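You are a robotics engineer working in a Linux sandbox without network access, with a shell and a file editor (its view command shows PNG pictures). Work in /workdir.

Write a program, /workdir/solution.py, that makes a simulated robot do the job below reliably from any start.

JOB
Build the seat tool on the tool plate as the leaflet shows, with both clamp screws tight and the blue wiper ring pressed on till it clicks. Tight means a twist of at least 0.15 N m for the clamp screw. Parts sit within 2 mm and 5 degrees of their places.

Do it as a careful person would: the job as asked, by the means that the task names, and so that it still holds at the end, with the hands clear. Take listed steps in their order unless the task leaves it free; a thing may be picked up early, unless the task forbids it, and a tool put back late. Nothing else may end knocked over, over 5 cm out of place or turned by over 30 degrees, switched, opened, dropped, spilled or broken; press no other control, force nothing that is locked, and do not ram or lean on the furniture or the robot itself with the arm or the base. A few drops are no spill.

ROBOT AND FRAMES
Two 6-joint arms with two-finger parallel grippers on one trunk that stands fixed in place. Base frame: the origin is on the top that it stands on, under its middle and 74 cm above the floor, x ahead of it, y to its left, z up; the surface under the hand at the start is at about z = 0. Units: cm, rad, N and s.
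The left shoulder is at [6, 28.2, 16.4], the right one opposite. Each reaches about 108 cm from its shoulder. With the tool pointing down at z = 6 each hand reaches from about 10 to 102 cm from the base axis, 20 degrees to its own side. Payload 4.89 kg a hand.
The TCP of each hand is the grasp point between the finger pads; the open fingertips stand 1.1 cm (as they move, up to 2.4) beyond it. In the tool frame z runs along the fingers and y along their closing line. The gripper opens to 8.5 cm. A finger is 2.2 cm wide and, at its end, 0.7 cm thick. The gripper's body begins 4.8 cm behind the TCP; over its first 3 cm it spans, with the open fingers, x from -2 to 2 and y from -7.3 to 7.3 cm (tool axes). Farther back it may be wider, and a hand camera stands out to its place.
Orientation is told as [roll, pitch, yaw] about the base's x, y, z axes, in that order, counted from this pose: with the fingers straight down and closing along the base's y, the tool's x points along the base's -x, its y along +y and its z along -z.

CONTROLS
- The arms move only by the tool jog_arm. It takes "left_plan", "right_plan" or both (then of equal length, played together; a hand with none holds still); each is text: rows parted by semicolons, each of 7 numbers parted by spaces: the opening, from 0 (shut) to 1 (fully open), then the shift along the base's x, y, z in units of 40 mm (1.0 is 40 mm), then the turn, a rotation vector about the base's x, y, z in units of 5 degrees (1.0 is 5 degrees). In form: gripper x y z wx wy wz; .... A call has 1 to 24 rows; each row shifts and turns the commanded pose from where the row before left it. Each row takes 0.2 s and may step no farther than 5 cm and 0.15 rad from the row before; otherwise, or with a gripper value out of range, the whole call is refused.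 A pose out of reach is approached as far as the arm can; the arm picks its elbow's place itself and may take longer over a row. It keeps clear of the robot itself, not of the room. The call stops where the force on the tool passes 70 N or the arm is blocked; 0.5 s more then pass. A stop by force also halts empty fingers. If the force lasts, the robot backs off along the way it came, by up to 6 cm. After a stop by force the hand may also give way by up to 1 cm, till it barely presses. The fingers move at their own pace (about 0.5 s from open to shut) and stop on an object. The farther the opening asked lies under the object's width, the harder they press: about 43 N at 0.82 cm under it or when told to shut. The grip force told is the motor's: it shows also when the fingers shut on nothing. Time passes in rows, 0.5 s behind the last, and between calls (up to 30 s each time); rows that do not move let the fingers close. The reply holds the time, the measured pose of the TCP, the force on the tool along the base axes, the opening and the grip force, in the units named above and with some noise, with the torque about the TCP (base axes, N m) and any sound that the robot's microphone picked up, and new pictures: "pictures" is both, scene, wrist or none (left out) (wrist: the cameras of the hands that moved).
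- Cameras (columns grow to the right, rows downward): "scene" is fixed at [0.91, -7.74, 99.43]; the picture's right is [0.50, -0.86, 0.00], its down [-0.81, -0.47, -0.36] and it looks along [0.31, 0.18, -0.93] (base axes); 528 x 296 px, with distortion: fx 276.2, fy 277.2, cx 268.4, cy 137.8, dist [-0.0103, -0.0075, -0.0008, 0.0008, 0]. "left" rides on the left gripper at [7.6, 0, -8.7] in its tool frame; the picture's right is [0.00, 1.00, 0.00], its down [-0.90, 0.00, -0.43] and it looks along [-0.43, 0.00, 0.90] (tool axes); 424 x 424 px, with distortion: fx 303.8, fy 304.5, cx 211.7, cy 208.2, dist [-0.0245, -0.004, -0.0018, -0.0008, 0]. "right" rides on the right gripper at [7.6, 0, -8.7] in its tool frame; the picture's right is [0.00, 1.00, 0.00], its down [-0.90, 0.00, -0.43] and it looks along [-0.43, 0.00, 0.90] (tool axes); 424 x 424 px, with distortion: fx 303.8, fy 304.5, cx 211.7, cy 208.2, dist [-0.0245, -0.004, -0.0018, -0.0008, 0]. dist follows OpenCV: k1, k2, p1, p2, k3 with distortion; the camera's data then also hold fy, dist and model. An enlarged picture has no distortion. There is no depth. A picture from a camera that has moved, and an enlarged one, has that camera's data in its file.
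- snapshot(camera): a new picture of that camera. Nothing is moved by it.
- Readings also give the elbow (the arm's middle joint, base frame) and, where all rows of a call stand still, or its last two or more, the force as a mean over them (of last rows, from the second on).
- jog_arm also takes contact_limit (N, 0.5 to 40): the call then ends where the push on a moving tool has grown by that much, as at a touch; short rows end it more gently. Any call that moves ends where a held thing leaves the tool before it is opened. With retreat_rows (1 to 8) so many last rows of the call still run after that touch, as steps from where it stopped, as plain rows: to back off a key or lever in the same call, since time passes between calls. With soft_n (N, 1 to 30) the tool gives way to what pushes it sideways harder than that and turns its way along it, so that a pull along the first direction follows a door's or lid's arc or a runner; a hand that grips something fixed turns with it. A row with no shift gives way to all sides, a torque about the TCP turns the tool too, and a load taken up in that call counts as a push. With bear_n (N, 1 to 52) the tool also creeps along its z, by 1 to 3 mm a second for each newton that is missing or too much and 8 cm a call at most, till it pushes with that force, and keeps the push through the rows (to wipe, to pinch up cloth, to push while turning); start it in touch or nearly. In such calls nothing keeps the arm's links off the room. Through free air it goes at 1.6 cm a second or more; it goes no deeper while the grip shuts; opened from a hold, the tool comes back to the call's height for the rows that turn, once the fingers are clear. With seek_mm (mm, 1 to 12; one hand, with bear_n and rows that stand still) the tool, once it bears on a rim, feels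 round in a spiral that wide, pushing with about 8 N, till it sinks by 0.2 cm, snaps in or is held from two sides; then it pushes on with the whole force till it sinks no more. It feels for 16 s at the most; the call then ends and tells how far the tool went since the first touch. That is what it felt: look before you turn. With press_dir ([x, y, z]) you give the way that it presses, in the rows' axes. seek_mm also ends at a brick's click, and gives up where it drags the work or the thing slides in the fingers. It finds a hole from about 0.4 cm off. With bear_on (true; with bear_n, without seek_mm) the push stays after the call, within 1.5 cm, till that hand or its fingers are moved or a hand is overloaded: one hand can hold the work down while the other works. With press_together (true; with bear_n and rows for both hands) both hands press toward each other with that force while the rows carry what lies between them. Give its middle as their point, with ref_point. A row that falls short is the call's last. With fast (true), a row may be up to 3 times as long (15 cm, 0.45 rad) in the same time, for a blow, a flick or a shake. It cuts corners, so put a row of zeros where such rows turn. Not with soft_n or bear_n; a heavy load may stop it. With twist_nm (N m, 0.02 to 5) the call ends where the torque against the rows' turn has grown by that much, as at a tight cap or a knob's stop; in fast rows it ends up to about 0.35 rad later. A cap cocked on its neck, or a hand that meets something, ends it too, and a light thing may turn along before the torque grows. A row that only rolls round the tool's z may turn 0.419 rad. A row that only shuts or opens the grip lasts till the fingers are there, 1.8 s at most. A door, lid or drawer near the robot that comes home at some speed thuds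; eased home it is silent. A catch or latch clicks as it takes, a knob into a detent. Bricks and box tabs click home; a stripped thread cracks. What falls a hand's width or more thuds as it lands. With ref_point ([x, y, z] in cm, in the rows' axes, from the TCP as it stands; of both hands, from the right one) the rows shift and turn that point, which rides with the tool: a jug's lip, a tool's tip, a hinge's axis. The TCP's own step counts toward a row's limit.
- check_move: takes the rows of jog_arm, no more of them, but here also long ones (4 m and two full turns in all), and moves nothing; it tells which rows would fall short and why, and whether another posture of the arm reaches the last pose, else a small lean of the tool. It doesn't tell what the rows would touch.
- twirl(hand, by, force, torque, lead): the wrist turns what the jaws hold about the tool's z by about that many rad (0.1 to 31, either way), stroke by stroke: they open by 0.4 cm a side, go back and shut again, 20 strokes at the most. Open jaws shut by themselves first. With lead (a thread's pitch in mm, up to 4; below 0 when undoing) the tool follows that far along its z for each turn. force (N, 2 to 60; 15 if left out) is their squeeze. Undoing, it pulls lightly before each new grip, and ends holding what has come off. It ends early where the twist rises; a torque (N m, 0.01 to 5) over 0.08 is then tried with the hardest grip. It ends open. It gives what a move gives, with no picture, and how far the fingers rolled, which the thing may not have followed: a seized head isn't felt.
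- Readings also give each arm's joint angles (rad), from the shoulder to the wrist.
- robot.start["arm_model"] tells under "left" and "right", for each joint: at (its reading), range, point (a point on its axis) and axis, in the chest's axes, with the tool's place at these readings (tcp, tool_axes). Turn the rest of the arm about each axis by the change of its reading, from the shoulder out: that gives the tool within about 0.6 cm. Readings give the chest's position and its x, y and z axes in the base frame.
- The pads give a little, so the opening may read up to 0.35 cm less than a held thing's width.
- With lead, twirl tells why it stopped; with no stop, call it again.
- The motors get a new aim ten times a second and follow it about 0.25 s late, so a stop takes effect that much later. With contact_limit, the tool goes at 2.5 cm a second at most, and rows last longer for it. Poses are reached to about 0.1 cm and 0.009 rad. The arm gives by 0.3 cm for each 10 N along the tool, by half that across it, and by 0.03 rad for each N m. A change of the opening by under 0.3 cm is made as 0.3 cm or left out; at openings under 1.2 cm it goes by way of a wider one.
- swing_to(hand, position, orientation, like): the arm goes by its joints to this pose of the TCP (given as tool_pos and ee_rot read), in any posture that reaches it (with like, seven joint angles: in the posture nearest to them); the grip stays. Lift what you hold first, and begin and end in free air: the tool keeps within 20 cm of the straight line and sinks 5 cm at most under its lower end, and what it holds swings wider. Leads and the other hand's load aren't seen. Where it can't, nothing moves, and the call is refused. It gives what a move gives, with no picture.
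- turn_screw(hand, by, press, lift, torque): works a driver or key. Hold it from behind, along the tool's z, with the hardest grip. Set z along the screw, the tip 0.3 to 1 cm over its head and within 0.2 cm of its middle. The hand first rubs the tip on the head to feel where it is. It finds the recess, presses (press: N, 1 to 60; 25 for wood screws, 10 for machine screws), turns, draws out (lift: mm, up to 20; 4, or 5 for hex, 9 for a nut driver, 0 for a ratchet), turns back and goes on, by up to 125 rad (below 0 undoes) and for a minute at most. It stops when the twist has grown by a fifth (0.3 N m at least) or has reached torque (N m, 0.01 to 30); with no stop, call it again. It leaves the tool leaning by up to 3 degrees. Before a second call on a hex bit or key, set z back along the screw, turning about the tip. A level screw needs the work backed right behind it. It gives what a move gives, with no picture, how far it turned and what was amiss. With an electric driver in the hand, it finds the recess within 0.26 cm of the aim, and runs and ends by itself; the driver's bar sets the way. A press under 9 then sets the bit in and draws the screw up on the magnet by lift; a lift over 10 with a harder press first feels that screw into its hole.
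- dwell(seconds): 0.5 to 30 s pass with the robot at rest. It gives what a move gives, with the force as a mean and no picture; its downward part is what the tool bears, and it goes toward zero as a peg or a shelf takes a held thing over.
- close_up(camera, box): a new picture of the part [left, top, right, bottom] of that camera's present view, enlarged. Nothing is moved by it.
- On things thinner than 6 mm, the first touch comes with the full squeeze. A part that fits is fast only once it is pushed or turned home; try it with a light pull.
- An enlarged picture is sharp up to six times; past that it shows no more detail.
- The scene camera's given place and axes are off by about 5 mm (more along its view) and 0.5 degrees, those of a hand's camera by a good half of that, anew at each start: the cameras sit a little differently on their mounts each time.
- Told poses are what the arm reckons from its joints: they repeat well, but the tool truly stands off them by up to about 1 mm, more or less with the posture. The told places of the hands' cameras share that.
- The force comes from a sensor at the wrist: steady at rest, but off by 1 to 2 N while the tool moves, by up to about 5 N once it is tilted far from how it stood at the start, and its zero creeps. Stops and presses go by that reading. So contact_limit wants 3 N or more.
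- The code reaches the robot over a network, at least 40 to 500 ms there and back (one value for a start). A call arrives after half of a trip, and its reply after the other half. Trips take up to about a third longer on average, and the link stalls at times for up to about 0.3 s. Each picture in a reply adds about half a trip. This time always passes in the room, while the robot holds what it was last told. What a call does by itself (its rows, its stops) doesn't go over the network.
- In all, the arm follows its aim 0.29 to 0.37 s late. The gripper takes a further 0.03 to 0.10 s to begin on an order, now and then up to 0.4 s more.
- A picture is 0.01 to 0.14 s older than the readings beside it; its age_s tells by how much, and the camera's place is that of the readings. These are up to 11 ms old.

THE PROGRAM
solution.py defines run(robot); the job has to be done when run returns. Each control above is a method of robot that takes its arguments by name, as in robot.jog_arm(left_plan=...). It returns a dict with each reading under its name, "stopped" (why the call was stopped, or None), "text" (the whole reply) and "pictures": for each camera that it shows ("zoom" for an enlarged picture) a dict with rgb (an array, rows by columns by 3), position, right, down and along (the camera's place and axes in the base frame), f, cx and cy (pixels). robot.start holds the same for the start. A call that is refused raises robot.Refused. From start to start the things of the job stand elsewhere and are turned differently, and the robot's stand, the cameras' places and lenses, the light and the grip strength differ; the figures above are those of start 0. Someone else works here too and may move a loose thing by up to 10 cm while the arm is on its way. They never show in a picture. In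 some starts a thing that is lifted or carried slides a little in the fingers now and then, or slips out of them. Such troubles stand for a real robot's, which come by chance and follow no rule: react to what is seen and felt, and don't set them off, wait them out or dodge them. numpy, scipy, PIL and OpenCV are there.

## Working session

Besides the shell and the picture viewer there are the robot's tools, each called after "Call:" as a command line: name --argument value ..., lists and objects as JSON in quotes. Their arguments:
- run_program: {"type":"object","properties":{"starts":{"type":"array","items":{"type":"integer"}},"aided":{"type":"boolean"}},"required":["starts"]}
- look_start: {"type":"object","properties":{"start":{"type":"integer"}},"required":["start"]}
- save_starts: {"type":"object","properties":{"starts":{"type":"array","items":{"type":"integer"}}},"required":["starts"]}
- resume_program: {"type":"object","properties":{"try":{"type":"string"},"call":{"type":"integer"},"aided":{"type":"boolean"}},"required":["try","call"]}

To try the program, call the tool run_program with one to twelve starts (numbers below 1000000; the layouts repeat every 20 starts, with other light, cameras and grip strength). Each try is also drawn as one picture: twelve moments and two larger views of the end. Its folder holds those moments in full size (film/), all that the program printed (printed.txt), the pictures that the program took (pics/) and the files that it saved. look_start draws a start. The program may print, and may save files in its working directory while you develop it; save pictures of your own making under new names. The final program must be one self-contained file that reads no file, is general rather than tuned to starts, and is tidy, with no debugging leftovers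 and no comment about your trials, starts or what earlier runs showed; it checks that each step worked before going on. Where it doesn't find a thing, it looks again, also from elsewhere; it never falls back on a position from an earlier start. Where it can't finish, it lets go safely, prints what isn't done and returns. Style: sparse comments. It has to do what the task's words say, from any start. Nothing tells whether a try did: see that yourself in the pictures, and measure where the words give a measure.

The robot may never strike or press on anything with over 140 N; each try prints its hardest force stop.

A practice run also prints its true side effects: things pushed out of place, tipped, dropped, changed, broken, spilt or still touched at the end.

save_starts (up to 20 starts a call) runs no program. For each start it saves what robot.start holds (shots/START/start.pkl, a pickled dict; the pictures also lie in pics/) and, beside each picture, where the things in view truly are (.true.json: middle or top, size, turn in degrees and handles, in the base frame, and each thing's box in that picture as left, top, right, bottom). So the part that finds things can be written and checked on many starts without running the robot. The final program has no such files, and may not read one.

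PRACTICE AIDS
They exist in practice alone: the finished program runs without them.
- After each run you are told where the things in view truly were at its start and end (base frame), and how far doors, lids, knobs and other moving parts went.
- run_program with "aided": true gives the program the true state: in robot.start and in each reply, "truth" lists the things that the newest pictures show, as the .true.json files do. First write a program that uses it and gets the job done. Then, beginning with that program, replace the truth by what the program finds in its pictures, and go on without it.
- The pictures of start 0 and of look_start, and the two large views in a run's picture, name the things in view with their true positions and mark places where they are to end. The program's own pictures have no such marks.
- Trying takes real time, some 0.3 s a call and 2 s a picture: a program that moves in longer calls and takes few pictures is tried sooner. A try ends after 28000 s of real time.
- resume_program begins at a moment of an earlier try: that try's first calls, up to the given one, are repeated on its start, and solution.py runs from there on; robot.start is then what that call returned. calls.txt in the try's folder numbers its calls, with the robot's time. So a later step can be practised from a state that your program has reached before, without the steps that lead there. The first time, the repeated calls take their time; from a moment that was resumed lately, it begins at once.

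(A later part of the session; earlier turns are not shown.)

```bash
cd /workdir; cat dev/vision.py
```

```text
"""Builds the seat tool: bush, clamp, two screws, wiper ring, mandrel, pilot pin, setting ring.

Lengths are in cm. Things are found by fitting their edges in the hand cameras' pictures.
"""
import math
from functools import cached_property
from itertools import product

import cv2
import numpy as np
from scipy.ndimage import maximum_filter
from scipy.optimize import least_squares
from scipy.spatial.transform import Rotation

UP = np.array([0.0, 0.0, 1.0])


def unit(v):
    return v / (np.linalg.norm(v, axis=-1, keepdims=True) + 1e-12)


def turn(rotvec):
    return Rotation.from_rotvec(np.asarray(rotvec, float)).as_matrix()


def rotvec(matrix):
    return Rotation.from_matrix(matrix).as_rotvec()


def wrap(angle, period=2 * math.pi):
    return (angle + period / 2) % period - period / 2


def righting(axis, goal=UP):
    """The shortest turn that brings axis onto goal."""
    across = np.cross(axis, goal)
    return turn(unit(across) * math.atan2(np.linalg.norm(across), axis @ goal))


class Pose:
    def __init__(self, p=(0, 0, 0), R=None, yaw=0.0):
        self.p = np.array(p, float)
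        self.R = turn(UP * yaw) if R is None else R

    def __call__(self, points):
        return np.asarray(points, float) @ self.R.T + self.p

    def __matmul__(self, other):
        return Pose(self(other.p), self.R @ other.R)

    def inverse(self):
        return Pose(-self.R.T @ self.p, self.R.T)

    def shifted(self, step):
        return Pose(self.p + step, self.R)

    def turned(self, R, about):
        return Pose(about + R @ (self.p - about), R @ self.R)

    @property
    def yaw(self):
        return math.atan2(self.R[1, 0] - self.R[0, 1], self.R[0, 0] + self.R[1, 1])

    @property
    def axis(self):
        return self.R[:, 2]

    @property
    def tilt(self):
        return math.acos(np.clip(self.R[2, 2], -1, 1))


# ---------------------------------------------------------------- shapes

def circle(r, z, x=0.0, y=0.0, spacing=0.16):
    n = int(np.clip(2 * math.pi * r / spacing, 16, 56))
    a = (np.arange(n) + 0.5) * 2 * math.pi / n
    out = np.stack([np.cos(a), np.sin(a), 0 * a], 1)
    return r * out + [x, y, z], np.cross(UP, out)


def line(a, b, spacing=0.16):
    a, b = np.array(a, float), np.array(b, float)
    n = max(2, round(np.linalg.norm(b - a) / spacing))
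    return a + (np.arange(n)[:, None] + 0.5) / n * (b - a), np.tile(unit(b - a), (n, 1))


def hull(discs):
    """The outline of a band drawn round discs (x, y, r)."""
    points = np.concatenate([circle(r, 0, x, y, 0.02)[0][:, :2] for x, y, r in discs])
    return cv2.convexHull(points.astype(np.float32))[:, 0].astype(float)


def rounded(half_x, half_y, r):
    return hull([(i * (half_x - r), j * (half_y - r), r) for i in (-1, 1) for j in (-1, 1)])


def loop(outline, z, spacing):
    closed = np.vstack([outline, outline[:1]])
    run = np.r_[0, np.cumsum(np.linalg.norm(np.diff(closed, axis=0), axis=1))]
    s = np.arange(0, run[-1], spacing)

    def at(s):
        return np.stack([np.interp(s % run[-1], run, closed[:, k]) for k in (0, 1)] + [0 * s + z], 1)
    return at(s), unit(at(s + 0.05) - at(s - 0.05))


def joined(curves):
    return np.concatenate([c[0] for c in curves]), np.concatenate([c[1] for c in curves])


class Shape:
    """A body with its foot at the origin: its edges, and the room that it fills."""
    period = 0.0
    RAY = np.r_[np.arange(0.06, 0.7, 0.05), np.arange(0.7, 9, 0.15)]
    CELL = 0.02

    def hides(self, points, eye):
        ray = points[:, None] + self.RAY[:, None] * unit(eye - points)[:, None]
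        return self.fills(ray).any(1)

    def edges(self, eye, most):
        points, tangents = self.curves(eye)
        if len(points) > most:
            some = np.linspace(0, len(points) - 1, most).astype(int)
            points, tangents = points[some], tangents[some]
        seen = ~self.hides(points, eye)
        return points[seen], tangents[seen]

    @cached_property
    def corners(self):
        return np.concatenate([self.curves(np.array(eye, float))[0] for eye in ((99, 0, 9), (0, 99, 9))])

    @property
    def middle(self):
        return UP * self.height / 2

    @property
    def half(self):
        return max(self.radius, self.height / 2)

    def bearings(self, steepest, miss):
        """Ways to turn the shape, tilted by up to steepest, such that its edges move by about miss between them."""
        step, lean = miss / self.half, 2.4 * miss / (self.height + 0.5 * self.radius)
        for tilt in np.linspace(0, steepest, math.ceil(steepest / lean) + 1):
            ways = math.ceil(2 * math.pi * math.sin(tilt) / lean) + 1
            for heading, yaw in product(np.arange(ways) * 2 * math.pi / ways, np.arange(0, self.period or step, step)):
                yield turn(tilt * np.array([math.cos(heading), math.sin(heading), 0])) @ turn(UP * yaw)

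    def paint(self, polygon, origin):
        cells = np.round((np.array(polygon) - origin) / self.CELL).astype(np.int32)
        grid = np.zeros(cells.max(0)[::-1] + 4, np.uint8)
        cv2.fillPoly(grid, [cells], 1)
        self.grid, self.origin = cv2.erode(grid, np.ones((3, 3), np.uint8)) > 0, origin

    def painted(self, a, b):
        rows, cols = self.grid.shape
        return self.grid[np.clip(np.rint((b - self.origin[1]) / self.CELL).astype(int), 0, rows - 1),
                         np.clip(np.rint((a - self.origin[0]) / self.CELL).astype(int), 0, cols - 1)]


class Lathe(Shape):
    """A turned part, from its section (r, z), which runs up the outside and down the bore."""

    def __init__(self, section, plain=()):
        self.section = np.array(section, float)
        self.radius, self.height = self.section.max(0)
        self.paint([(r if r else -0.06, z) for r, z in section], np.array([-0.1, -0.1]))
        self.rims = joined([circle(r, z) for i, (r, z) in enumerate(section) if r and i not in plain])

    def fills(self, points):
        return self.painted(np.hypot(points[..., 0], points[..., 1]), points[..., 2])

    def curves(self, eye):
        found = [self.rims]
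        heading, away = math.atan2(eye[1], eye[0]), math.hypot(eye[0], eye[1])
        for (r0, z0), (r1, z1) in zip(self.section, self.section[1:]):
            if z1 - z0 > 0.4:
                cosine = (r0 + (r1 - r0) * (eye[2] - z0) / (z1 - z0)) / (away + 1e-9)
                if abs(cosine) < 0.8:
                    for a in (heading - math.acos(cosine), heading + math.acos(cosine)):
                        c, s = math.cos(a), math.sin(a)
                        found.append(line([r0 * c, r0 * s, z0], [r1 * c, r1 * s, z1], 0.1))
        return joined(found)


class Slab(Shape):
    """A flat part, from its outline, its holes (x, y, r, chamfer) and its thickness."""
    period = math.pi

    def __init__(self, outline, holes, height, spacing, underside=True):
        self.height, self.holes = height, holes
        self.radius = np.linalg.norm(outline, axis=1).max()
        self.paint(outline, outline.min(0) - 0.1)
        found = [loop(outline, height, spacing)]
        if underside:
            found.append(loop(outline, 0.0, 2 * spacing))
        for x, y, r, chamfer in holes:
            found.append(circle(r, height - chamfer, x, y, spacing))
            if chamfer > 0.07:
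                found.append(circle(r + chamfer, height, x, y, spacing))
        self.rims = joined(found)

    def fills(self, points):
        x, y, z = np.moveaxis(points, -1, 0)
        inside = self.painted(x, y) & (z > 0.02) & (z < self.height - 0.02)
        for hx, hy, r, chamfer in self.holes:
            inside &= np.hypot(x - hx, y - hy) > r + 0.02 + np.maximum(0, z - self.height + chamfer)
        return inside

    def curves(self, eye):
        return self.rims


class Bar(Shape):
    """A box with rounded edges, which shows only by its silhouette."""
    period = math.pi

    def __init__(self, half, r):
        self.core, self.r = np.array(half) - r, r
        self.radius, self.height = half[0], 2 * half[2]

    def fills(self, points):
        return np.linalg.norm(np.maximum(abs(points - self.middle) - self.core, 0), axis=-1) < self.r - 0.03

    def curves(self, eye):
        sight = unit(self.middle - eye)
        across = righting(UP, sight)
        corners = self.middle + self.core * (2 * np.array(list(np.ndindex(2, 2, 2))) - 1)
        points = np.concatenate([corner + circle(self.r, 0, spacing=0.05)[0] @ righting(UP, unit(corner - eye)).T
                                 for corner in corners])
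        local = (points - eye) @ across
        rim = points[cv2.convexHull((local[:, :2] / local[:, 2:]).astype(np.float32), returnPoints=False)[:, 0]]
        return joined([line(a, b) if np.linalg.norm(b - a) > 0.3 else (a[None], unit(b - c)[None])
                       for c, a, b in zip(np.roll(rim, 1, 0), rim, np.roll(rim, -1, 0))])


class Group(Shape):
    """Shapes at fixed poses to each other; those in screens only hide the others."""

    def __init__(self, members, screens=(), period=2 * math.pi):
        self.members, self.screens, self.period = list(members), list(screens), period
        self.radius = max(np.linalg.norm(pose.p[:2]) + shape.radius for shape, pose in members)
        self.height = max(pose.p[2] + shape.height for shape, pose in members)

    def fills(self, points):
        flat, filled = points.reshape(-1, 3), np.zeros(points.shape[:-1], bool)
        squares = np.einsum("ij,ij->i", flat, flat)
        for shape, pose in self.members + self.screens:
            middle = pose(shape.middle)
            near = np.flatnonzero(squares - flat @ (2 * middle) < shape.radius ** 2 + shape.height ** 2 / 4 - middle @ middle)
            filled.flat[near] |= shape.fills((flat[near] - pose.p) @ pose.R)
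        return filled

    def curves(self, eye):
        found = []
        for shape, pose in self.members:
            points, tangents = shape.curves(pose.inverse()(eye))
            found.append((pose(points), tangents @ pose.R.T))
        return joined(found)


class Stretched(Shape):
    def __init__(self, shape, scale):
        self.shape, self.scale = shape, np.array(scale, float)
        self.radius, self.height = shape.radius * self.scale[:2].max(), shape.height

    def fills(self, points):
        return self.shape.fills(points / self.scale)

    def curves(self, eye):
        points, tangents = self.shape.curves(eye / self.scale)
        return points * self.scale, unit(tangents * self.scale)


SCREW_X = 3.87
PLATE = Slab(rounded(8.0, 5.2, 0.55),
             [(0, 0, 2.03, 0.1)] + [(i * SCREW_X, 0, 0.42, 0.05) for i in (-1, 1)]
             + [(i * 6.6, j * 3.8, 0.45, 0.05) for i in (-1, 1) for j in (-1, 1)], 2.8, 0.3, underside=False)
CLAMP = Slab(hull([(0, 0, 2.85), (-SCREW_X, 0, 1.17), (SCREW_X, 0, 1.17)]),
             [(0, 0, 2.02, 0.08)] + [(i * SCREW_X, 0, 0.44, 0.04) for i in (-1, 1)], 1.0, 0.18)
BUSH = Lathe([(1.41, 0), (1.9, 0), (2.0, 0.1), (2.0, 2.0), (2.4, 2.0), (2.4, 2.5), (2.0, 2.5), (2.0, 4.3),
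              (1.89, 4.41), (1.75, 4.41), (1.75, 4.9), (1.66, 5.0), (1.51, 5.0), (1.41, 4.9)], plain=(0, 1, 3, 9))
SCREW = Lathe([(0, 0), (0.33, 0), (0.4, 0.07), (0.4, 2.2), (0.65, 2.2), (0.65, 2.96), (0.61, 3.0),
               (0.34, 3.0), (0.32, 2.55), (0, 2.55)], plain=(1, 3, 6, 8))
WIPER = Lathe([(1.76, 0), (2.2, 0), (2.2, 0.85), (2.05, 1.0), (1.53, 1.0), (1.43, 0.9), (1.43, 0.6), (1.76, 0.6)],
              plain=(0, 6, 7))
MANDREL = Lathe([(0, 0), (1.28, 0), (1.39, 0.11), (1.39, 6.0), (1.8, 6.0), (1.8, 7.0), (1.3, 7.0), (1.3, 7.7),
                 (1.2, 7.8), (0.8, 7.8), (0.71, 7.71), (0.71, 5.8), (0, 5.8)], plain=(1, 3, 11))
PIN = Lathe([(0, 0), (0.6, 0), (0.7, 0.1), (0.7, 3.43), (0.55, 3.6), (0.35, 3.6), (0.35, 5.5), (0.18, 6.2), (0, 6.2)],
            plain=(1, 5, 6))
RING = Lathe([(1.31, 0), (1.7, 0), (1.7, 0.75), (1.65, 0.8), (1.4, 0.8), (1.31, 0.71)], plain=(3,))
HANDLE = Bar((4.15, 0.8, 0.9), 0.42)
SHAFT = Lathe([(0, 0), (0.31, 0), (0.31, 9.6), (0, 9.6)], plain=(2,))
KEY = Group([(HANDLE, Pose([0, 0, 9.6])), (SHAFT, Pose())], period=math.pi)
TRAY = Group([(Slab(rounded(9.5, 7.5, 0.9), [], 0.0, 0.3, underside=False), Pose([0, 0, 1.1]))])
RIM = Group([(Slab(rounded(9.3, 7.3, 0.7), [], 0.0, 0.15, underside=False), Pose([0, 0, z])) for z in (0.3, 1.1)])


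def sleeve(inner, outer, height):
    return Lathe([(inner, 0), (outer, 0), (outer, height), (inner, height)], plain=(0,))


# ---------------------------------------------------------------- pictures

class View:
    """A picture without distortion; mount is the camera's true pose in its told frame."""

    def __init__(self, picture, mount):
        axes = np.array([picture["right"], picture["down"], picture["along"]], float).T
        self.told = Pose(picture["position"], Rotation.from_matrix(axes).as_matrix())
        self.camera = self.told @ mount
        self.f, self.centre = picture["f"], np.array([picture["cx"], picture["cy"]])
        self.rgb = picture["rgb"]
        self.size = np.array(self.rgb.shape[1::-1])
        toned = 255 * (self.rgb.astype(np.float32) / 255) ** 0.7
        self.image = cv2.GaussianBlur(toned, (0, 0), 0.9)
        gx, gy = (cv2.Sobel(self.image, -1, *order) / 8 for order in ((1, 0), (0, 1)))
        self.field = np.stack([(gx * gx - gy * gy).sum(2), (2 * gx * gy).sum(2)], -1)
        power = np.linalg.norm(self.field, axis=2, keepdims=True)
        self.faint = 1.5 + 1.5 * math.sqrt(np.percentile(power, 35))
        self.field /= power + self.faint ** 2
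        self.free = np.zeros(self.rgb.shape[:2], np.uint8)
        self.free[4:-4, 4:-4] = 1

    def cover(self, points):
        """Leaves out the part of the picture that a body with these corners hides."""
        rim = cv2.convexHull(np.clip(self.project(points), -9999, 9999).astype(np.int32))
        cv2.fillConvexPoly(self.free, rim, 0)
        self.field *= self.free[..., None]

    def ignore(self, shape, pose, width):
        """Leaves out the edges of a thing that is known."""
        points, pixels, _ = self.outline(shape, pose, 4000)
        for (u, v), scale in zip(np.clip(pixels, -999, 9999), self.scale(pose(points))):
            cv2.circle(self.free, (round(u), round(v)), round(1 + width * np.clip(scale, 0, 200)), 0, -1)
        self.field *= self.free[..., None]

    def busy_spots(self, size, count):
        """The rays to the places, size pixels wide, with most strong edges that run more than one way."""
        strength = np.linalg.norm(self.field, axis=2)
        total, aligned = (cv2.GaussianBlur(layer, (0, 0), size / 2)
                          for layer in (strength ** 8, self.field * strength[..., None] ** 7))
        busy = total - np.linalg.norm(aligned, axis=2)
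        peaks = sorted(np.argwhere(busy == maximum_filter(busy, round(size))), key=lambda peak: -busy[tuple(peak)])
        return [self.camera.R @ np.r_[(peak[::-1] - self.centre) / self.f, 1] for peak in peaks[:count]]

    def at_height(self, ray, z):
        return self.camera.p + ray * (z - self.camera.p[2]) / ray[2]

    def project(self, points, camera=None):
        camera = camera or self.camera
        local = (points - camera.p) @ camera.R
        return local[..., :2] / np.maximum(local[..., 2:], 0.1) * self.f + self.centre

    def scale(self, point):
        return self.f / ((point - self.camera.p) @ self.camera.axis)

    def shows(self, pixels):
        at = np.clip(pixels, 0, self.size - 1).astype(int)
        return self.free[at[:, 1], at[:, 0]] > 0

    def outline(self, shape, pose, most=1200):
        """The edge points of a shape that should show, their pixels and their normals there."""
        points, tangents = shape.edges(pose.inverse()(self.camera.p), most)
        pixels = self.project(pose(points))
        along = unit(self.project(pose(points + 0.01 * tangents)) - pixels)
        return points, pixels, along[:, ::-1] * [1, -1]

    def nearest_edges(self, pixels, normals, reach):
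        steps = np.arange(-reach - 1, reach + 1.01, 0.5)
        at = (pixels[:, None] + steps[:, None] * normals[:, None]).astype(np.float32)
        colours = cv2.remap(self.image, at[..., 0], at[..., 1], cv2.INTER_LINEAR, borderMode=cv2.BORDER_REPLICATE)
        slope = np.linalg.norm(colours[:, 2:] - colours[:, :-2], axis=2)
        before, here, after, steps = slope[:, :-2], slope[:, 1:-1], slope[:, 2:], steps[2:-2]
        peaks = np.sqrt(here) * (here >= before) * (here >= after) * np.exp(-0.7 * (steps / reach) ** 2)
        best = np.arange(len(pixels)), peaks.argmax(1)
        bend = np.minimum(before[best] - 2 * here[best] + after[best], -1e-6)
        offset = steps[best[1]] + 0.25 * np.clip((before[best] - after[best]) / bend, -1, 1)
        weight = (peaks[best] > 0) * here[best] ** 2 / (here[best] ** 2 + self.faint ** 2)
        return offset, weight * self.shows(pixels)

    def match(self, shape, pose):
        """The share of a shape's edges that the picture bears out."""
        _, pixels, normals = self.outline(shape, pose)
        shown = self.shows(pixels)
        if shown.sum() < 12:
            return 0.0
        offset, weight = self.nearest_edges(pixels, normals, 3)
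        at = np.clip(np.rint(pixels + offset[:, None] * normals).astype(int), 0, self.size - 1)
        agree = (unit(self.field[at[:, 1], at[:, 0]]) * doubled(normals)).sum(1)
        slack = max(1.0, 0.03 * self.scale(pose.p))
        good = weight * np.clip(2.5 * agree - 1.4, 0, 1) * np.exp(-0.5 * (offset / slack) ** 2)
        return good.sum() / max(shown.sum(), 0.5 * len(shown))


def doubled(normals):
    return np.stack([normals[:, 0] ** 2 - normals[:, 1] ** 2, 2 * normals[:, 0] * normals[:, 1]], 1)


def fit(views, shape, pose, spread, reach=4.0, frame=np.eye(3)):
    """Moves a shape onto the edges in the views; spread is the doubt along the frame's axes and about them."""
    spread = np.array(spread, float) + 1e-6
    start, pivot = pose, pose([0, 0, 0.8 * shape.height])

    def posed(x):
        return start.turned(turn(frame @ x[3:]), pivot).shifted(frame @ x[:3])

    x = np.zeros(6)
    for width in (reach, reach, 0.6 * reach + 0.8, 0.3 * reach + 1.4, 2.0, 2.0):
        pairs = []
        for view in views:
            points, pixels, normals = view.outline(shape, posed(x))
            if len(points):
                offset, weight = view.nearest_edges(pixels, normals, width)
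                pairs.append((view, points, pixels + offset[:, None] * normals, normals, weight))
        if not pairs:
            break

        def misses(x):
            pose = posed(x)
            return np.concatenate([((view.project(pose(points)) - goal) * normals).sum(1)
                                   for view, points, goal, normals, _ in pairs])
        weights = np.concatenate([pair[4] for pair in pairs])
        for _ in range(3):
            miss = misses(x)
            slopes = np.stack([(misses(x + 1e-4 * e) - miss) / 1e-4 for e in np.eye(6)], 1)
            w = 0.3 * weights / (1 + (miss / (0.3 * width)) ** 2)
            x = x - np.linalg.solve(slopes.T @ (slopes * w[:, None]) + np.diag(spread ** -2),
                                    slopes.T @ (w * miss) + x / spread ** 2)
    return posed(x)


def scan(view, shape, poses, reach, axes=((1, 0, 0), (0, 1, 0)), keep=6, grain=2.5):
    """The likeliest of the poses, each shifted by up to reach along two axes."""
    axes = np.array(axes, float)
    step = grain / view.scale(poses[0].p)
    field = cv2.GaussianBlur(view.field, (0, 0), 0.5 * grain)
    lens = view.camera.R @ np.array([[view.f, 0, 0], [0, view.f, 0], [*view.centre, 1]])
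    tiles = math.ceil(reach / max(2.5, 0.7 * shape.radius))
    side = math.ceil(2 * reach / tiles / step)
    offsets = (np.arange(tiles * side) + 0.5) * step - tiles * side * step / 2
    shifts = offsets[:, None, None] * axes[0] + offsets[None, :, None] * axes[1]
    scores = np.zeros((len(poses),) + shifts.shape[:2])
    for k, pose in enumerate(poses):
        for i, j in np.ndindex(tiles, tiles):
            tile = np.s_[i * side:(i + 1) * side, j * side:(j + 1) * side]
            points, _, normals = view.outline(shape, pose.shifted(shifts[tile].mean((0, 1))), 250)
            if len(points) < 12:
                continue
            here = ((pose(points) - view.camera.p) @ lens).astype(np.float32)
            moved = (shifts[tile].reshape(-1, 3) @ lens).astype(np.float32)
            u, v, depth = (moved[:, c, None] + here[:, c] for c in range(3))
            seen = cv2.remap(field, u / depth, v / depth, cv2.INTER_LINEAR)
            scores[k][tile] = (seen.reshape(len(moved), -1) @ doubled(normals).astype(np.float32).ravel()
                               / len(points)).reshape(side, side)
    peaks = np.argwhere(scores == maximum_filter(scores, 3))
    peaks = sorted(peaks, key=lambda peak: -scores[tuple(peak)])[:keep]
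    return [poses[k].shifted(shifts[i, j]) for k, i, j in peaks]


def ranked(findings):
    return sorted(findings, key=lambda finding: -finding[0])


def fits(views, shape, guesses, spread, *more):
    """The match and pose that each guess leads to, the best first."""
    poses = [fit(views, shape, guess, spread, *more) for guess in guesses]
    return ranked((np.mean([view.match(shape, pose) for view in views]), pose) for pose in poses)


def locate(view, shape, near, reach, swing=0.0, spread=None, grain=2.5, keep=6):
    """The match and pose of a shape that stands within reach of near, turned by up to swing."""
    step = 1.5 * grain / view.scale(near.p) / shape.radius
    swing = min(swing, shape.period / 2)
    yaws = np.linspace(-swing, swing, 2 * math.ceil(swing / step) + 1)
    poses = [Pose(near.p, turn(UP * yaw) @ near.R) for yaw in yaws]
    spread = spread or [0.3, 0.3, 0.03, 0, 0, 0.1 * bool(shape.period)]
    return fits([view], shape, scan(view, shape, poses, reach, keep=keep, grain=grain), spread, 1.6 * grain)[0]
```

```bash
cd /workdir; cat dev/debug.py dev/off.py dev/ov.py; ls runs | tail -20
```

```text
# ================= practice only
import sys, time, pickle, os, functools
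_N=[0]; _VERB=[1]; _T={}; _SPY=[None]; _OV=[1]
def fmt(p): return '[%.2f %.2f %.2f y%.1f t%.1f]'%(*p.p,math.degrees(p.yaw),math.degrees(p.tilt))
def _f(x):
    if isinstance(x,Pose): return fmt(x)
    if isinstance(x,float): return '%.2f'%x
    if isinstance(x,np.ndarray): return str(np.round(x,2))
    if isinstance(x,Thing): return x.name
    if isinstance(x,Arm): return x.side
    if isinstance(x,(tuple,list)): return '('+' '.join(_f(y) for y in x)+')'
    return str(x)
_LOG=open('log.txt','w')
def say(*a):
    print(*[_f(x) for x in a],file=_LOG,flush=True)
    if str(a[0]).startswith(('  !!','END','>>')): print(*[_f(x) for x in a],flush=True)
_SEEN={}
def note_truth(n,truth):
    for t in truth:
        c=np.array(t['centre']); old=_SEEN.setdefault(t['name'],[])
        yw=t['yaw'] if any(k in t['name'] for k in('key','tray','plate','leaf')) else 0
        if not any(np.linalg.norm(c-o)<.35 and abs(t.get('tilt',0)-ot)<6 and abs(yw-oy)<1.5 for o,ot,oy in old[-2 if 'screw' in t['name'] else -1:]):
            say('        T#%d'%n,t['name'],c,'turn',t.get('yaw'),'tilt',t.get('tilt')); old.append((c,t.get('tilt',0),yw))
def extra(r): return ' | '.join(l for l in r['text'].split('\n') if not l.startswith(('left_','right_','chest','time:','head pan')) and 'joints allow' not in l)
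def show(view,shape,pose,tag):
    if not _OV[0]: return
    I=(255*(view.rgb/255.)**0.8).astype(np.uint8); I[view.free==0]=I[view.free==0]*.7
    if pose is not None:
        for u in view.outline(shape,pose)[1]:
            if abs(u).max()<2000: cv2.circle(I,tuple(int(v) for v in np.round(u*16)),10,(255,0,255),-1,cv2.LINE_AA,4)
    cv2.putText(I,'%d %s'%(_N[0],tag),(4,14),0,.45,(0,255,0))
    os.makedirs('ov',exist_ok=True); cv2.imwrite('ov/%03d.png'%_N[0],I[...,::-1]); _N[0]+=1
class Spy:
    def __init__(s,r): s._r=r; s.start=r.start; s.Refused=r.Refused; s.n=0; s.t=0; s.truth=[]; _SPY[0]=s
    def __getattr__(s,name):
        def f(**k):
            r=getattr(s._r,name)(**k); s.n+=1; s.t=r.get('time',s.t)
            if r.get('truth'): s.truth=r['truth']; note_truth(s.n,s.truth)
            if name not in('close_up','snapshot','check_move'):
                h='left' if 'left_plan' in k or k.get('hand')=='left' else 'right'
                opt={a:b for a,b in k.items() if not a.endswith('_plan') and a!='hand'}
                e=extra(r)
                if _VERB[0] and (e or r['stopped'] or (opt and _VERB[0]>1)) or 'heard' in e:
                    print('      #%d t%.0f'%(s.n,r['time']),*['%s=%s'%o for o in opt.items()],r[h+'_tool_pos'],'F',r[h+'_wrist_force'],'Mz',r[h+'_moment'][2],'gap',r[h+'_finger_gap'],r[h+'_grasp_force'],(e or r['stopped'] or '').replace('the force on the tool changed by as much as was asked','touch').split('; the commanded')[0][:300],'THUD' if 'thud' in e else '',file=_LOG,flush=True)
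            return r
        return f
def truth_near(shape,pose):
    c=pose([0,0,shape.height/2]); best=None
    for t in _SPY[0].truth:
        d=np.array(t['centre'])-c
        if abs(t['size'][2]-shape.height)<.25 and (best is None or np.linalg.norm(d)<np.linalg.norm(best[0])): best=d,t
    return '' if best is None else 'true-est %s tilt %s'%(np.round(best[0],2),best[1]['tilt'])
_CTX=['']; _bf=fits
def fits(views,shape,guesses,spread,*more):
    r=_bf(views,shape,guesses,spread,*more); view=views[-1]
    if not r: return r
    m,p=r[0]
    if _CTX[-1]=='hunt' and m<.3 or _CTX[-1]=='confirm' and len(guesses)==1: return r
    say('    ov%d %s'%(_N[0],_CTX[-1]),'m',m,p,truth_near(shape,p)); show(view,shape,p,'%s %.2f'%(_CTX[-1],m)); return r
_cal=calibrate
def calibrate(s):
    r=_cal(s); say('    mount',r[0].p,rotvec(r[0].R)*1000,r[1],r[2]); return r
def _wrap(name,loud):
    g=getattr(Job,name)
    def f(self,*a,**k):
        _CTX.append(name)
        if loud: say('#%d t%.0f'%(_SPY[0].n,_SPY[0].t),name,*a); _keep(self)
        try: r=g(self,*a,**k)
        except Trouble as e:
            if not getattr(e,'told',0): e.told=1; say('  !! #%d'%_SPY[0].n,name,e)
            raise
        finally: _CTX.pop()
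        if name=='check_grip': say('    grip',self.arm.grip,np.degrees(self.arm.grip.axis[:2]),self.arm.gap)
        if name in('measure_screws','turn_screw','seated','confirm','seat_yaw'): say('   ',name,'->',r)
        if name=='confirm' and r: say('    found',a[0].pose,truth_near(a[0].shape,a[0].pose))
        if name=='choose_grasp': say('    grasp',Pose(R=r))
        return r
    setattr(Job,name,f)
def _keep(job):
    os.makedirs('st',exist_ok=True)
    P=lambda p: None if p is None else (p.p,p.R); ix=lambda t: None if t is None else job.things.index(t)
    pickle.dump(dict(start=job.left.robot.start,things=[(P(t.place),ix(t.base),t.known) for t in job.things],steps=len(job.steps),arm=job.arm and job.arm.side,
        arms=[(P(a.mount),a.opening,ix(a.load),P(a.grip)) for a in(job.left,job.right)]),open('st/%d.pkl'%_SPY[0].n,'wb'))
def resumed(robot,run,call):
    import glob
    st=pickle.load(open(glob.glob(f'/workdir/runs/{run}*/st/{call}.pkl')[0],'rb')); s=Spy(robot); s.start=st['start']; job=Job(s)
    P=lambda p: None if p is None else Pose(*p); T=lambda i: None if i is None else job.things[i]
    for t,(p,b,k) in zip(job.things,st['things']): t.place,t.base,t.known=P(p),T(b),k
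    s.n=call; r=s.dwell(seconds=.5); job.steps=job.steps[-st['steps']:]; job.arm=st['arm'] and getattr(job,st['arm'])
    for a,(m,o,l,g) in zip((job.left,job.right),st['arms']): a.mount,a.opening,a.load,a.grip,a.reply=P(m),o,T(l),P(g),r
    return job
for _n in dir(Job):
    if _n in 'take_over install tighten take insert lay_wiper press_wiper turn_screw set_down hunt'.split(): _wrap(_n,1)
    elif _n in 'search learn_mount find check_plate check_grip seated measure_screws choose_grasp offer let_go reach_screw confirm seat_yaw'.split(): _wrap(_n,0)
_run=run
def run(robot):
    _run(Spy(robot)); say('END #%d t%.0f cpu %.0f'%(_SPY[0].n,_SPY[0].t,time.process_time()))
import sys,json,time,glob,pickle
src=''.join(open(f'/workdir/dev/{n}.py').read() for n in ('vision','motion','job'))
exec(src)
def pic(f):
    d=json.load(open(f[:-4]+'.json')); d['rgb']=cv2.imread(f)[...,::-1].copy(); return d
def fmt(p): return '[%.2f %.2f %.2f y%.1f t%.1f]'%(*p.p,math.degrees(p.yaw),math.degrees(p.tilt))
class FR:
    Refused=ValueError
    def __init__(s,n=0): s.start=pickle.load(open(f'/workdir/shots/{n}/start.pkl','rb'))
def fakejob(n=0):
    j=Job(FR(n)); j.arm=j.right; return j
def loadjob(run,call):
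    st=pickle.load(open(f'/workdir/runs/{run}/st/{call}.pkl','rb')); r=FR(); r.start=st['start']; job=Job(r)
    P=lambda p: None if p is None else Pose(*p); T=lambda i: None if i is None else job.things[i]
    for t,(p,b,k) in zip(job.things,st['things']): t.place,t.base,t.known=P(p),T(b),k
    job.arm=getattr(job,st['arm'])
    for a,(m,o,l,g) in zip((job.left,job.right),st['arms']): a.mount=P(m)
    return job
def zooms(run):
    return [(f,json.load(open(f[:-4]+'.json'))) for f in sorted(glob.glob(f'/workdir/runs/{run}/pics/*_zoom.png'),key=lambda f:int(f.split('/')[-1].split('_')[0]))]
import sys,glob; sys.path.insert(0,'/workdir/dev')
import cv2,numpy as np
run,cols,scale=sys.argv[1],int(sys.argv[2]),float(sys.argv[3]); sel=[]
d=(glob.glob(f'/workdir/runs/{run}') or sorted(glob.glob(f'/workdir/runs/{run}*')))[0]
for a in sys.argv[4:]:
    lo,hi=a.split('-') if '-' in a else (a,a); sel+=[f'{d}/ov/{i:03d}.png' for i in range(int(lo),int(hi)+1)]
ims=[cv2.resize(i,None,fx=scale,fy=scale,interpolation=cv2.INTER_AREA) for i in map(cv2.imread,[f for f in sel if glob.glob(f)])]
h,w=ims[0].shape[:2]; W=np.zeros((h*((len(ims)+cols-1)//cols),w*cols,3),np.uint8)
for k,i in enumerate(ims): W[h*(k//cols):h*(k//cols+1),w*(k%cols):w*(k%cols+1)]=i
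cv2.imwrite('/workdir/v.png',W)
026_start20
026_start21
026_start22
026_start26
026_start30
026_start31
026_start32
026_start34
026_start35
027_start17
027_start32
027_start6
028_start1
028_start2
028_start3
028_start4
029_start1
029_start3
029_start4
029_start5
```

Call:
run_program --starts '[1,3,4,5]' --aided true

```text
start 1: the program ran to its end; ended at 448 s after 245 calls; force stops 0; side effects: clamp screw is still touched; picture: runs/030_start1/film.png
truly, at the start (base frame, cm): tool plate middle [17.5, 8.2, 1.4], turned 169.0 degrees; bronze guide bush middle [28.3, 22.9, 3.0], turned -87.0 degrees; oval clamp middle [20.9, 30.4, 1.8], turned -87.0 degrees; seat mandrel middle [27.8, -10.5, 4.4], turned -78.0 degrees; pilot pin middle [29.5, -18.3, 3.6], turned -78.0 degrees; brass setting ring middle [22.9, -19.7, 1.6], turned -78.0 degrees; blue wiper ring middle [21.2, -11.9, 1.0], turned -78.0 degrees; seat tool leaflet middle [51.8, -5.8, 13.3], turned -78.0 degrees; yellow hex key middle [28.1, 32.5, 6.2], turned -87.0 degrees; mandrel tray middle [25.4, -15.1, 1.0], turned -78.0 degrees
truly, at the end (base frame, cm): tool plate middle [17.5, 8.2, 1.4], turned 169.0 degrees; bronze guide bush middle [17.5, 8.2, 3.3], turned -110.0 degrees; oval clamp middle [17.5, 8.2, 3.8], turned -11.0 degrees; seat mandrel middle [27.8, -10.5, 4.4], turned -78.0 degrees; pilot pin middle [29.5, -18.3, 3.6], turned -78.0 degrees; brass setting ring middle [22.9, -19.7, 1.6], turned -78.0 degrees; clamp screw middle [26.1, 22.5, 13.7], turned -67.0 degrees; clamp screw middle [20.7, 22.3, 2.0], turned -87.0 degrees; blue wiper ring middle [21.2, -11.9, 1.0], turned -78.0 degrees; yellow hex key middle [28.9, 32.5, 6.2], turned -86.0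 degrees; bush tray middle [25.2, 27.8, 2.4], turned -87.0 degrees; seat tool leaflet middle [51.8, -5.8, 13.3], turned -78.0 degrees; mandrel tray middle [25.4, -15.1, 1.0], turned -78.0 degrees
>> drop #46 guide bush 0.08 False
  !! #46 insert the guide bush is not in the fingers
>> drop #125 oval clamp 0.03 False
  !! #125 insert the oval clamp is not in the fingers
>> drop #205 first clamp screw 0.03 False
  !! #205 insert the first clamp screw is not in the fingers
  !! #240 set_down there is no room to put down the first clamp screw
  !! #241 set_down there is no room to put down the first clamp screw
  !! #242 set_down there is no room to put down the first clamp screw
  !! #243 set_down there is no room to put down the first clamp screw
  !! #244 set_down there is no room to put down the first clamp screw
  !! #245 set_down there is no room to put down the first clamp screw
Trouble: there is no room to put down the first clamp screw
  !! #245 set_down there is no room to put down the first clamp screw
Trouble: there is no room to put down the first clamp screw
Not done: fitting the first clamp screw, fitting the second clamp screw, fitting the wiper ring, fitting the seat mandrel, fitting the pilot pin, fitting the setting ring
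END #245 t448 cpu 139

start 3: the program ran to its end; ended at 813 s after 234 calls; force stops 0; side effects: none; picture: runs/030_start3/film.png
truly, at the start (base frame, cm): tool plate middle [22.2, 3.0, 1.4], turned -31.0 degrees; bronze guide bush middle [28.3, 25.3, 3.0], turned -88.0 degrees; oval clamp middle [21.1, 33.1, 1.8], turned -88.0 degrees; seat mandrel middle [28.3, -13.3, 4.4], turned -82.0 degrees; pilot pin middle [29.4, -21.3, 3.6], turned -82.0 degrees; brass setting ring middle [22.7, -22.2, 1.6], turned -82.0 degrees; blue wiper ring middle [21.6, -14.2, 1.0], turned -82.0 degrees; yellow hex key middle [28.4, 35.0, 6.2], turned -88.0 degrees; seat tool leaflet middle [51.6, 15.5, 13.3], turned -92.0 degrees; bush tray middle [24.5, 30.4, 2.4], turned -88.0 degrees; mandrel tray middle [25.5, -17.8, 1.0], turned -82.0 degrees
truly, at the end (base frame, cm): tool plate middle [22.2, 3.0, 1.4], turned -31.0 degrees; bronze guide bush middle [22.1, 3.0, 3.3], turned -87.0 degrees; oval clamp middle [26.6, 10.2, 0.5], turned -27.0 degrees; seat mandrel middle [28.3, -13.3, 4.4], turned -82.0 degrees; pilot pin middle [29.4, -21.3, 3.6], turned -82.0 degrees; brass setting ring middle [22.7, -22.2, 1.6], turned -82.0 degrees; clamp screw middle [23.5, 25.2, 2.0], turned -88.0 degrees; clamp screw middle [19.9, 25.1, 2.0], turned -88.0 degrees; blue wiper ring middle [21.6, -14.2, 1.0], turned -82.0 degrees; yellow hex key middle [28.4, 35.0, 6.2], turned -88.0 degrees; seat tool leaflet middle [51.6, 15.5, 13.3], turned -92.0 degrees; bush tray middle [24.5, 30.4, 2.4], turned -88.0 degrees; mandrel tray middle [25.5, -17.8, 1.0], turned -82.0 degrees
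>> drop #50 guide bush 0.70 False
  !! #50 insert the guide bush is not in the fingers
>> drop #108 oval clamp 0.85 True
  !! #108 insert the oval clamp is not in the fingers
  !! #128 take something is in the way of the oval clamp
  !! #149 take something is in the way of the oval clamp
  !! #170 take something is in the way of the oval clamp
  !! #191 take something is in the way of the oval clamp
  !! #212 take something is in the way of the oval clamp
  !! #233 take something is in the way of the oval clamp
Trouble: something is in the way of the oval clamp
Not done: fitting the oval clamp, fitting the first clamp screw, fitting the second clamp screw, fitting the wiper ring, fitting the seat mandrel, fitting the pilot pin, fitting the setting ring
END #234 t812 cpu 494

start 4: the program ran to its end; ended at 719 s after 306 calls; force stops 0; side effects: none; picture: runs/030_start4/film.png
truly, at the start (base frame, cm): tool plate middle [25.4, -8.4, 1.4], turned -169.0 degrees; bronze guide bush middle [28.6, 10.8, 3.0], turned -90.0 degrees; oval clamp middle [21.6, 18.8, 1.8], turned -90.0 degrees; seat mandrel middle [29.2, -23.8, 4.4], turned -93.0 degrees; pilot pin middle [28.8, -31.8, 3.6], turned -93.0 degrees; brass setting ring middle [22.0, -31.4, 1.6], turned -93.0 degrees; clamp screw middle [23.8, 10.8, 2.0], turned -90.0 degrees; clamp screw middle [20.2, 10.8, 2.0], turned -90.0 degrees; blue wiper ring middle [22.4, -23.5, 1.0], turned -93.0 degrees; seat tool leaflet middle [51.9, -0.2, 13.3], turned -95.0 degrees; yellow hex key middle [29.0, 20.4, 6.2], turned -90.0 degrees; bush tray middle [25.0, 16.0, 2.4], turned -90.0 degrees
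truly, at the end (base frame, cm): tool plate middle [25.4, -8.4, 1.4], turned -169.0 degrees; bronze guide bush middle [25.4, -8.4, 3.3], turned -12.0 degrees; oval clamp middle [22.6, 19.3, 1.9], turned -82.0 degrees; seat mandrel middle [29.2, -23.8, 4.4], turned -93.0 degrees; pilot pin middle [28.8, -31.8, 3.6], turned -93.0 degrees; brass setting ring middle [22.0, -31.4, 1.6], turned -93.0 degrees; clamp screw middle [23.8, 10.8, 2.0], turned -90.0 degrees; clamp screw middle [20.2, 10.8, 2.0], turned -90.0 degrees; blue wiper ring middle [22.4, -23.5, 1.0], turned -93.0 degrees; yellow hex key middle [29.2, 20.4, 6.2], turned -94.0 degrees; bush tray middle [25.1, 16.0, 2.4], turned -90.0 degrees; seat tool leaflet middle [51.9, -0.2, 13.3], turned -95.0 degrees
>> drop #45 guide bush 0.00 False
  !! #45 insert the guide bush is not in the fingers
>> drop #124 oval clamp 0.00 False
  !! #124 insert the oval clamp is not in the fingers
  !! #154 take something is in the way of the right hand
  !! #184 take something is in the way of the right hand
  !! #214 take something is in the way of the right hand
  !! #244 take something is in the way of the right hand
  !! #275 take something is in the way of the right hand
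  !! #305 take something is in the way of the right hand
Trouble: something is in the way of the right hand
Not done: fitting the oval clamp, fitting the first clamp screw, fitting the second clamp screw, fitting the wiper ring, fitting the seat mandrel, fitting the pilot pin, fitting the setting ring
END #306 t719 cpu 405

start 5: the program ran to its end; ended at 930 s after 613 calls; force stops 0; side effects: none; picture: runs/030_start5/film.png
truly, at the start (base frame, cm): tool plate middle [31.4, 1.1, 1.4], turned 88.0 degrees; bronze guide bush middle [33.6, 15.8, 3.0], turned -90.0 degrees; oval clamp middle [26.6, 23.8, 1.8], turned -90.0 degrees; seat mandrel middle [34.3, -19.7, 4.4], turned -111.0 degrees; pilot pin middle [31.3, -27.1, 3.6], turned -111.0 degrees; brass setting ring middle [25.0, -24.6, 1.6], turned -111.0 degrees; clamp screw middle [28.8, 15.8, 2.0], turned -90.0 degrees; clamp screw middle [25.2, 15.8, 2.0], turned -90.0 degrees; blue wiper ring middle [27.9, -17.2, 1.0], turned -111.0 degrees; seat tool leaflet middle [58.0, -10.6, 13.3], turned -88.0 degrees; yellow hex key middle [34.0, 25.4, 6.2], turned -90.0 degrees; mandrel tray middle [29.6, -22.1, 1.0], turned -111.0 degrees; bush tray middle [30.0, 21.0, 2.4], turned -90.0 degrees
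truly, at the end (base frame, cm): tool plate middle [31.4, 1.0, 1.4], turned 89.0 degrees; bronze guide bush middle [31.4, 1.0, 3.3], turned -45.0 degrees; oval clamp middle [31.4, 1.0, 3.8], turned -91.0 degrees; seat mandrel middle [10.3, 2.7, 1.6], turned 179.0 degrees; pilot pin middle [31.3, -27.0, 3.6], turned -112.0 degrees; brass setting ring middle [25.0, -24.4, 1.6], turned -112.0 degrees; clamp screw middle [31.3, -2.8, 4.2], turned -72.0 degrees; clamp screw middle [31.5, 4.9, 4.2], turned -35.0 degrees; blue wiper ring middle [31.4, 1.0, 5.7], turned -31.0 degrees; yellow hex key middle [34.0, 25.4, 6.2], turned -90.0 degrees; bush tray middle [30.0, 21.0, 2.4], turned -90.0 degrees; mandrel tray middle [29.7, -22.0, 1.0], turned -112.0 degrees
>> drop #45 guide bush 0.50 False
>> drop #88 oval clamp 0.08 False
  !! #88 insert the oval clamp is not in the fingers
>> drop #167 first clamp screw 0.05 False
  !! #167 insert the first clamp screw is not in the fingers
>> drop #216 second clamp screw 0.05 False
  !! #216 insert the second clamp screw is not in the fingers
>> drop #299 wiper ring 0.00 False
  !! #299 lay_wiper the wiper ring is not in the fingers
  !! #320 take the wiper ring is not in the fingers
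>> drop #421 seat mandrel 0.05 False
  !! #421 insert the seat mandrel is not in the fingers
  !! #492 choose_grasp the left arm cannot reach the place
  !! #516 choose_grasp the left arm cannot reach the place
  !! #540 choose_grasp the left arm cannot reach the place
  !! #564 choose_grasp the left arm cannot reach the place
  !! #588 choose_grasp the left arm cannot reach the place
  !! #612 choose_grasp the left arm cannot reach the place
Trouble: the left arm cannot reach the place
Not done: fitting the seat mandrel, fitting the pilot pin, fitting the setting ring
END #613 t930 cpu 284
```

```bash
cd /workdir; for s in 1 3 4; do echo == $s; awk '/>> drop/{n++} n>=2' runs/030_start$s/log.txt | grep -v " hunt m " | cut -c1-220 | head -${N:-42}; done
```

```text
== 1
>> drop #125 oval clamp 0.03 False
  !! #125 insert the oval clamp is not in the fingers
#126 t205 install oval clamp
#126 t205 take oval clamp
    ov35 find m 0.42 [19.96 30.12 1.30 y-85.3 t0.0] true-est [ 0.14 -0.02  0.1 ] tilt 20
    ov36 search m 0.59 [24.42 27.84 -0.04 y-86.6 t0.0] 
    ov37 find m 0.42 [19.97 30.12 1.30 y-85.2 t0.0] true-est [ 0.13 -0.02  0.1 ] tilt 20
    ov38 find m 0.57 [20.06 30.10 1.28 y-85.6 t0.0] true-est [0.04 0.   0.12] tilt 20
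#139 t223 hunt oval clamp [20.87 30.01  0.  ] 1.50
    ov42 confirm m 0.72 [20.26 30.16 1.43 y94.3 t19.8] true-est [-0.01  0.    0.  ] tilt 20
    ov43 confirm m 0.76 [20.28 30.15 1.47 y94.2 t20.2] true-est [-0.03  0.02 -0.04] tilt 20
    confirm -> True
    found [20.28 30.15 1.47 y94.2 t20.2] true-est [-0.03  0.02 -0.04] tilt 20
    grasp [0.00 0.00 0.00 y82.8 t20.2]
    ov44 take m 0.80 [20.27 30.16 1.45 y94.3 t20.2] true-est [-0.01  0.01 -0.02] tilt 20
        T#164 bush tray [25.  27.9  2.4] turn -87.00 tilt 0
        T#164 yellow hex key [28.8 32.6  6.2] turn -87.00 tilt 0
        T#165 oval clamp [20.7 30.   3.5] turn -85.00 tilt 22
#165 t329 insert oval clamp
    seat_yaw -> 3.14
        T#168 oval clamp [12.1 10.4  8.7] turn -10.00 tilt 2
    ov45 check_plate m 0.76 [17.48 8.17 0.01 y-11.0 t0.0] 
    ov46 check_grip m 0.79 [12.16 10.42 8.20 y169.4 t1.3] true-est [-0.05 -0.02 -0.  ] tilt 2
    ov47 check_grip m 0.79 [12.16 10.42 8.19 y169.4 t1.4] true-est [-0.04 -0.02  0.01] tilt 2
    grip [-0.10 -0.03 -2.58 y11.9 t1.6] [1.34 0.88] 5.68
    seat_yaw -> 3.14
        T#172 oval clamp [17.5  8.2  8.8] turn -11.00 tilt 1
        T#173 oval clamp [17.5  8.2  7.6] turn -10.00 tilt 1
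    ov48 check_grip m 0.80 [17.48 8.20 7.05 y169.4 t0.7] true-est [0.02 0.   0.05] tilt 1
    ov49 check_grip m 0.80 [17.48 8.20 7.04 y169.4 t0.7] true-est [0.03 0.   0.06] tilt 1
    grip [-0.10 -0.05 -2.59 y12.1 t1.8] [1.42 1.17] 5.68
        T#175 oval clamp [17.5  8.2  6.7] turn -11.00 tilt 0
        T#180 oval clamp [17.5  8.2  3.8] turn -11.00 tilt 0
      #180 t347 contact_limit=12 [17.47, 8.25, 5.89] F [-0.5, 0.2, -1.5] Mz 0.01 gap 5.68 41.9 stopped in row 13 (right hand): touch 
    ov50 seated m 0.83 [17.52 8.22 3.24 y-11.0 t0.1] true-est [-0.02 -0.02  0.06] tilt 0
    seated -> True
#185 t352 install first clamp screw
#185 t352 take first clamp screw
        T#189 clamp screw [24.1 22.7  2. ] turn -87.00 tilt 0
        T#189 clamp screw [20.5 22.5  2. ] turn -87.00 tilt 0
    ov51 find m 0.63 [24.12 22.69 0.50 y-86.6 t0.0] true-est [-0.02  0.01  0.  ] tilt 0
    grasp [0.00 0.00 0.00 y45.8 t0.0]
== 3
>> drop #108 oval clamp 0.85 True
  !! #108 insert the oval clamp is not in the fingers
#109 t182 install oval clamp
#109 t182 take oval clamp
#110 t184 hunt oval clamp [22.13  6.36  0.  ] 1.50
    ov31 confirm m 0.75 [26.67 10.19 0.03 y152.6 t0.7] true-est [-0.07  0.01 -0.03] tilt 0
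    ov32 confirm m 0.77 [26.67 10.20 0.02 y152.5 t0.4] true-est [-0.07 -0.01 -0.02] tilt 0
    confirm -> True
    found [26.67 10.20 0.02 y152.5 t0.5] true-est [-0.07 -0.01 -0.02] tilt 0
    grasp [0.00 0.00 0.00 y141.1 t3.5]
    ov33 take m 0.87 [26.63 10.21 0.01 y152.7 t0.5] true-est [-0.03 -0.01 -0.01] tilt 0
      #128 t266 contact_limit=8 [26.74, 10.41, 4.28] F [-0.3, -0.7, 1.3] Mz -0.02 gap 6.6 0.7 stopped in row 3 (right hand): touch 
  !! #128 take something is in the way of the oval clamp
#129 t271 install oval clamp
#129 t271 take oval clamp
#130 t273 hunt oval clamp [26.63 10.21  0.  ] 1.50
    ov38 confirm m 0.77 [26.67 10.18 0.01 y152.7 t0.5] true-est [-0.07  0.01 -0.01] tilt 0
    ov39 confirm m 0.70 [26.68 10.20 0.05 y152.5 t0.6] true-est [-0.08 -0.01 -0.05] tilt 0
    confirm -> True
    found [26.68 10.20 0.05 y152.4 t0.5] true-est [-0.08 -0.01 -0.05] tilt 0
    grasp [0.00 0.00 0.00 y-27.6 t3.7]
    ov40 take m 0.84 [26.69 10.21 0.00 y152.9 t0.5] true-est [-0.08 -0.01 -0.  ] tilt 0
      #149 t372 contact_limit=8 [26.73, 10.32, 4.26] F [0.1, 0.8, 2.0] Mz -0.02 gap 6.6 0.3 stopped in row 3 (right hand): touch 
  !! #149 take something is in the way of the oval clamp
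#150 t378 install oval clamp
#150 t378 take oval clamp
#151 t379 hunt oval clamp [26.69 10.21  0.  ] 1.50
    ov45 confirm m 0.76 [26.66 10.20 0.02 y152.7 t0.5] true-est [-0.06 -0.01 -0.02] tilt 0
    ov46 confirm m 0.80 [26.67 10.21 0.02 y152.6 t0.4] true-est [-0.06 -0.01 -0.02] tilt 0
    confirm -> True
    found [26.66 10.21 0.03 y152.7 t0.3] true-est [-0.06 -0.01 -0.03] tilt 0
    grasp [0.00 0.00 0.00 y164.1 t3.6]
    ov47 take m 0.83 [26.62 10.19 -0.01 y152.7 t0.3] true-est [-0.01  0.01  0.01] tilt 0
      #170 t484 contact_limit=8 [26.75, 10.43, 4.3] F [0.3, 0.1, 1.8] Mz -0.03 gap 6.64 0.3 stopped in row 3 (right hand): touch 
  !! #170 take something is in the way of the oval clamp
#171 t489 install oval clamp
#171 t489 take oval clamp
#172 t491 hunt oval clamp [26.62 10.19  0.  ] 1.50
    ov51 confirm m 0.73 [26.69 10.18 0.07 y152.7 t0.9] true-est [-0.09  0.02 -0.07] tilt 0
    ov52 confirm m 0.72 [26.67 10.21 0.03 y152.5 t0.5] true-est [-0.06 -0.01 -0.03] tilt 0
    confirm -> True
    found [26.67 10.21 0.03 y152.5 t0.5] true-est [-0.06 -0.01 -0.03] tilt 0
== 4
>> drop #124 oval clamp 0.00 False
  !! #124 insert the oval clamp is not in the fingers
#125 t181 install oval clamp
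#125 t181 take oval clamp
    ov33 find m 0.37 [22.62 19.28 1.30 y-82.6 t0.0] true-est [-0.02  0.02  0.2 ] tilt 20
    ov34 search m 0.62 [25.06 15.98 -0.14 y-89.8 t0.0] 
    ov35 find m 0.36 [22.66 19.28 1.29 y-82.9 t0.0] true-est [-0.06  0.02  0.21] tilt 20
    ov36 find m 0.32 [22.61 19.32 1.30 y-82.4 t0.0] true-est [-0.01 -0.02  0.2 ] tilt 20
#138 t196 hunt oval clamp [22.03 19.1   0.  ] 1.50
    ov39 confirm m 0.75 [22.45 19.19 1.54 y97.2 t20.2] true-est [ 0.    0.03 -0.01] tilt 20
    ov40 confirm m 0.72 [22.46 19.21 1.57 y97.1 t20.6] true-est [-0.01  0.   -0.04] tilt 20
    confirm -> True
    found [22.46 19.21 1.57 y97.0 t20.6] true-est [-0.01  0.   -0.04] tilt 20
    grasp [0.00 0.00 0.00 y85.6 t20.6]
      #154 t269 contact_limit=10 [23.49, 19.87, 11.55] F [-3.4, 0.2, -0.9] Mz 0.0 gap 6.57 0.1 stopped in row 8 (right hand): touch 
  !! #154 take something is in the way of the right hand
#155 t271 install oval clamp
#155 t271 take oval clamp
    ov41 find m 0.35 [22.66 19.29 1.30 y-82.9 t0.0] true-est [-0.06  0.01  0.2 ] tilt 20
    ov42 search m 0.47 [25.05 15.98 -0.14 y-89.9 t0.0] 
    ov43 find m 0.35 [22.66 19.30 1.29 y-82.9 t0.0] true-est [-0.06  0.    0.21] tilt 20
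    ov44 find m 0.32 [22.61 19.30 1.30 y-81.2 t0.0] true-est [-0.01  0.    0.2 ] tilt 20
#168 t286 hunt oval clamp [22.46 19.21  0.  ] 1.50
    ov47 confirm m 0.74 [22.47 19.21 1.46 y97.2 t20.0] true-est [-0.02  0.    0.07] tilt 20
    ov48 confirm m 0.79 [22.48 19.22 1.49 y97.1 t20.2] true-est [-0.03  0.    0.04] tilt 20
    confirm -> True
    found [22.48 19.22 1.49 y97.1 t20.2] true-est [-0.03  0.    0.04] tilt 20
    grasp [0.00 0.00 0.00 y108.6 t20.2]
        T#184 yellow hex key [29.2 20.4  6.2] turn -93.00 tilt 3
      #184 t360 contact_limit=10 [23.59, 19.95, 11.5] F [-2.6, 0.0, 0.3] Mz 0.0 gap 6.59 0.1 stopped in row 8 (right hand): touch 
  !! #184 take something is in the way of the right hand
#185 t362 install oval clamp
#185 t362 take oval clamp
    ov49 find m 0.37 [22.62 19.31 1.30 y-82.8 t0.0] true-est [-0.02 -0.01  0.2 ] tilt 20
    ov50 search m 0.45 [25.25 15.94 -0.01 y-91.8 t0.0] 
    ov51 find m 0.38 [22.66 19.32 1.30 y-82.9 t0.0] true-est [-0.06 -0.02  0.2 ] tilt 20
    ov52 find m 0.26 [22.62 19.30 1.30 y-84.1 t0.0] true-est [-0.02  0.    0.2 ] tilt 20
#198 t378 hunt oval clamp [22.48 19.22  0.  ] 1.50
    ov55 confirm m 0.74 [22.48 19.22 1.54 y97.1 t20.2] true-est [-0.03 -0.   -0.01] tilt 20
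    ov56 confirm m 0.77 [22.47 19.23 1.54 y97.0 t20.6] true-est [-0.03 -0.01 -0.01] tilt 20
    confirm -> True
    found [22.47 19.23 1.54 y97.0 t20.6] true-est [-0.03 -0.01 -0.01] tilt 20
```

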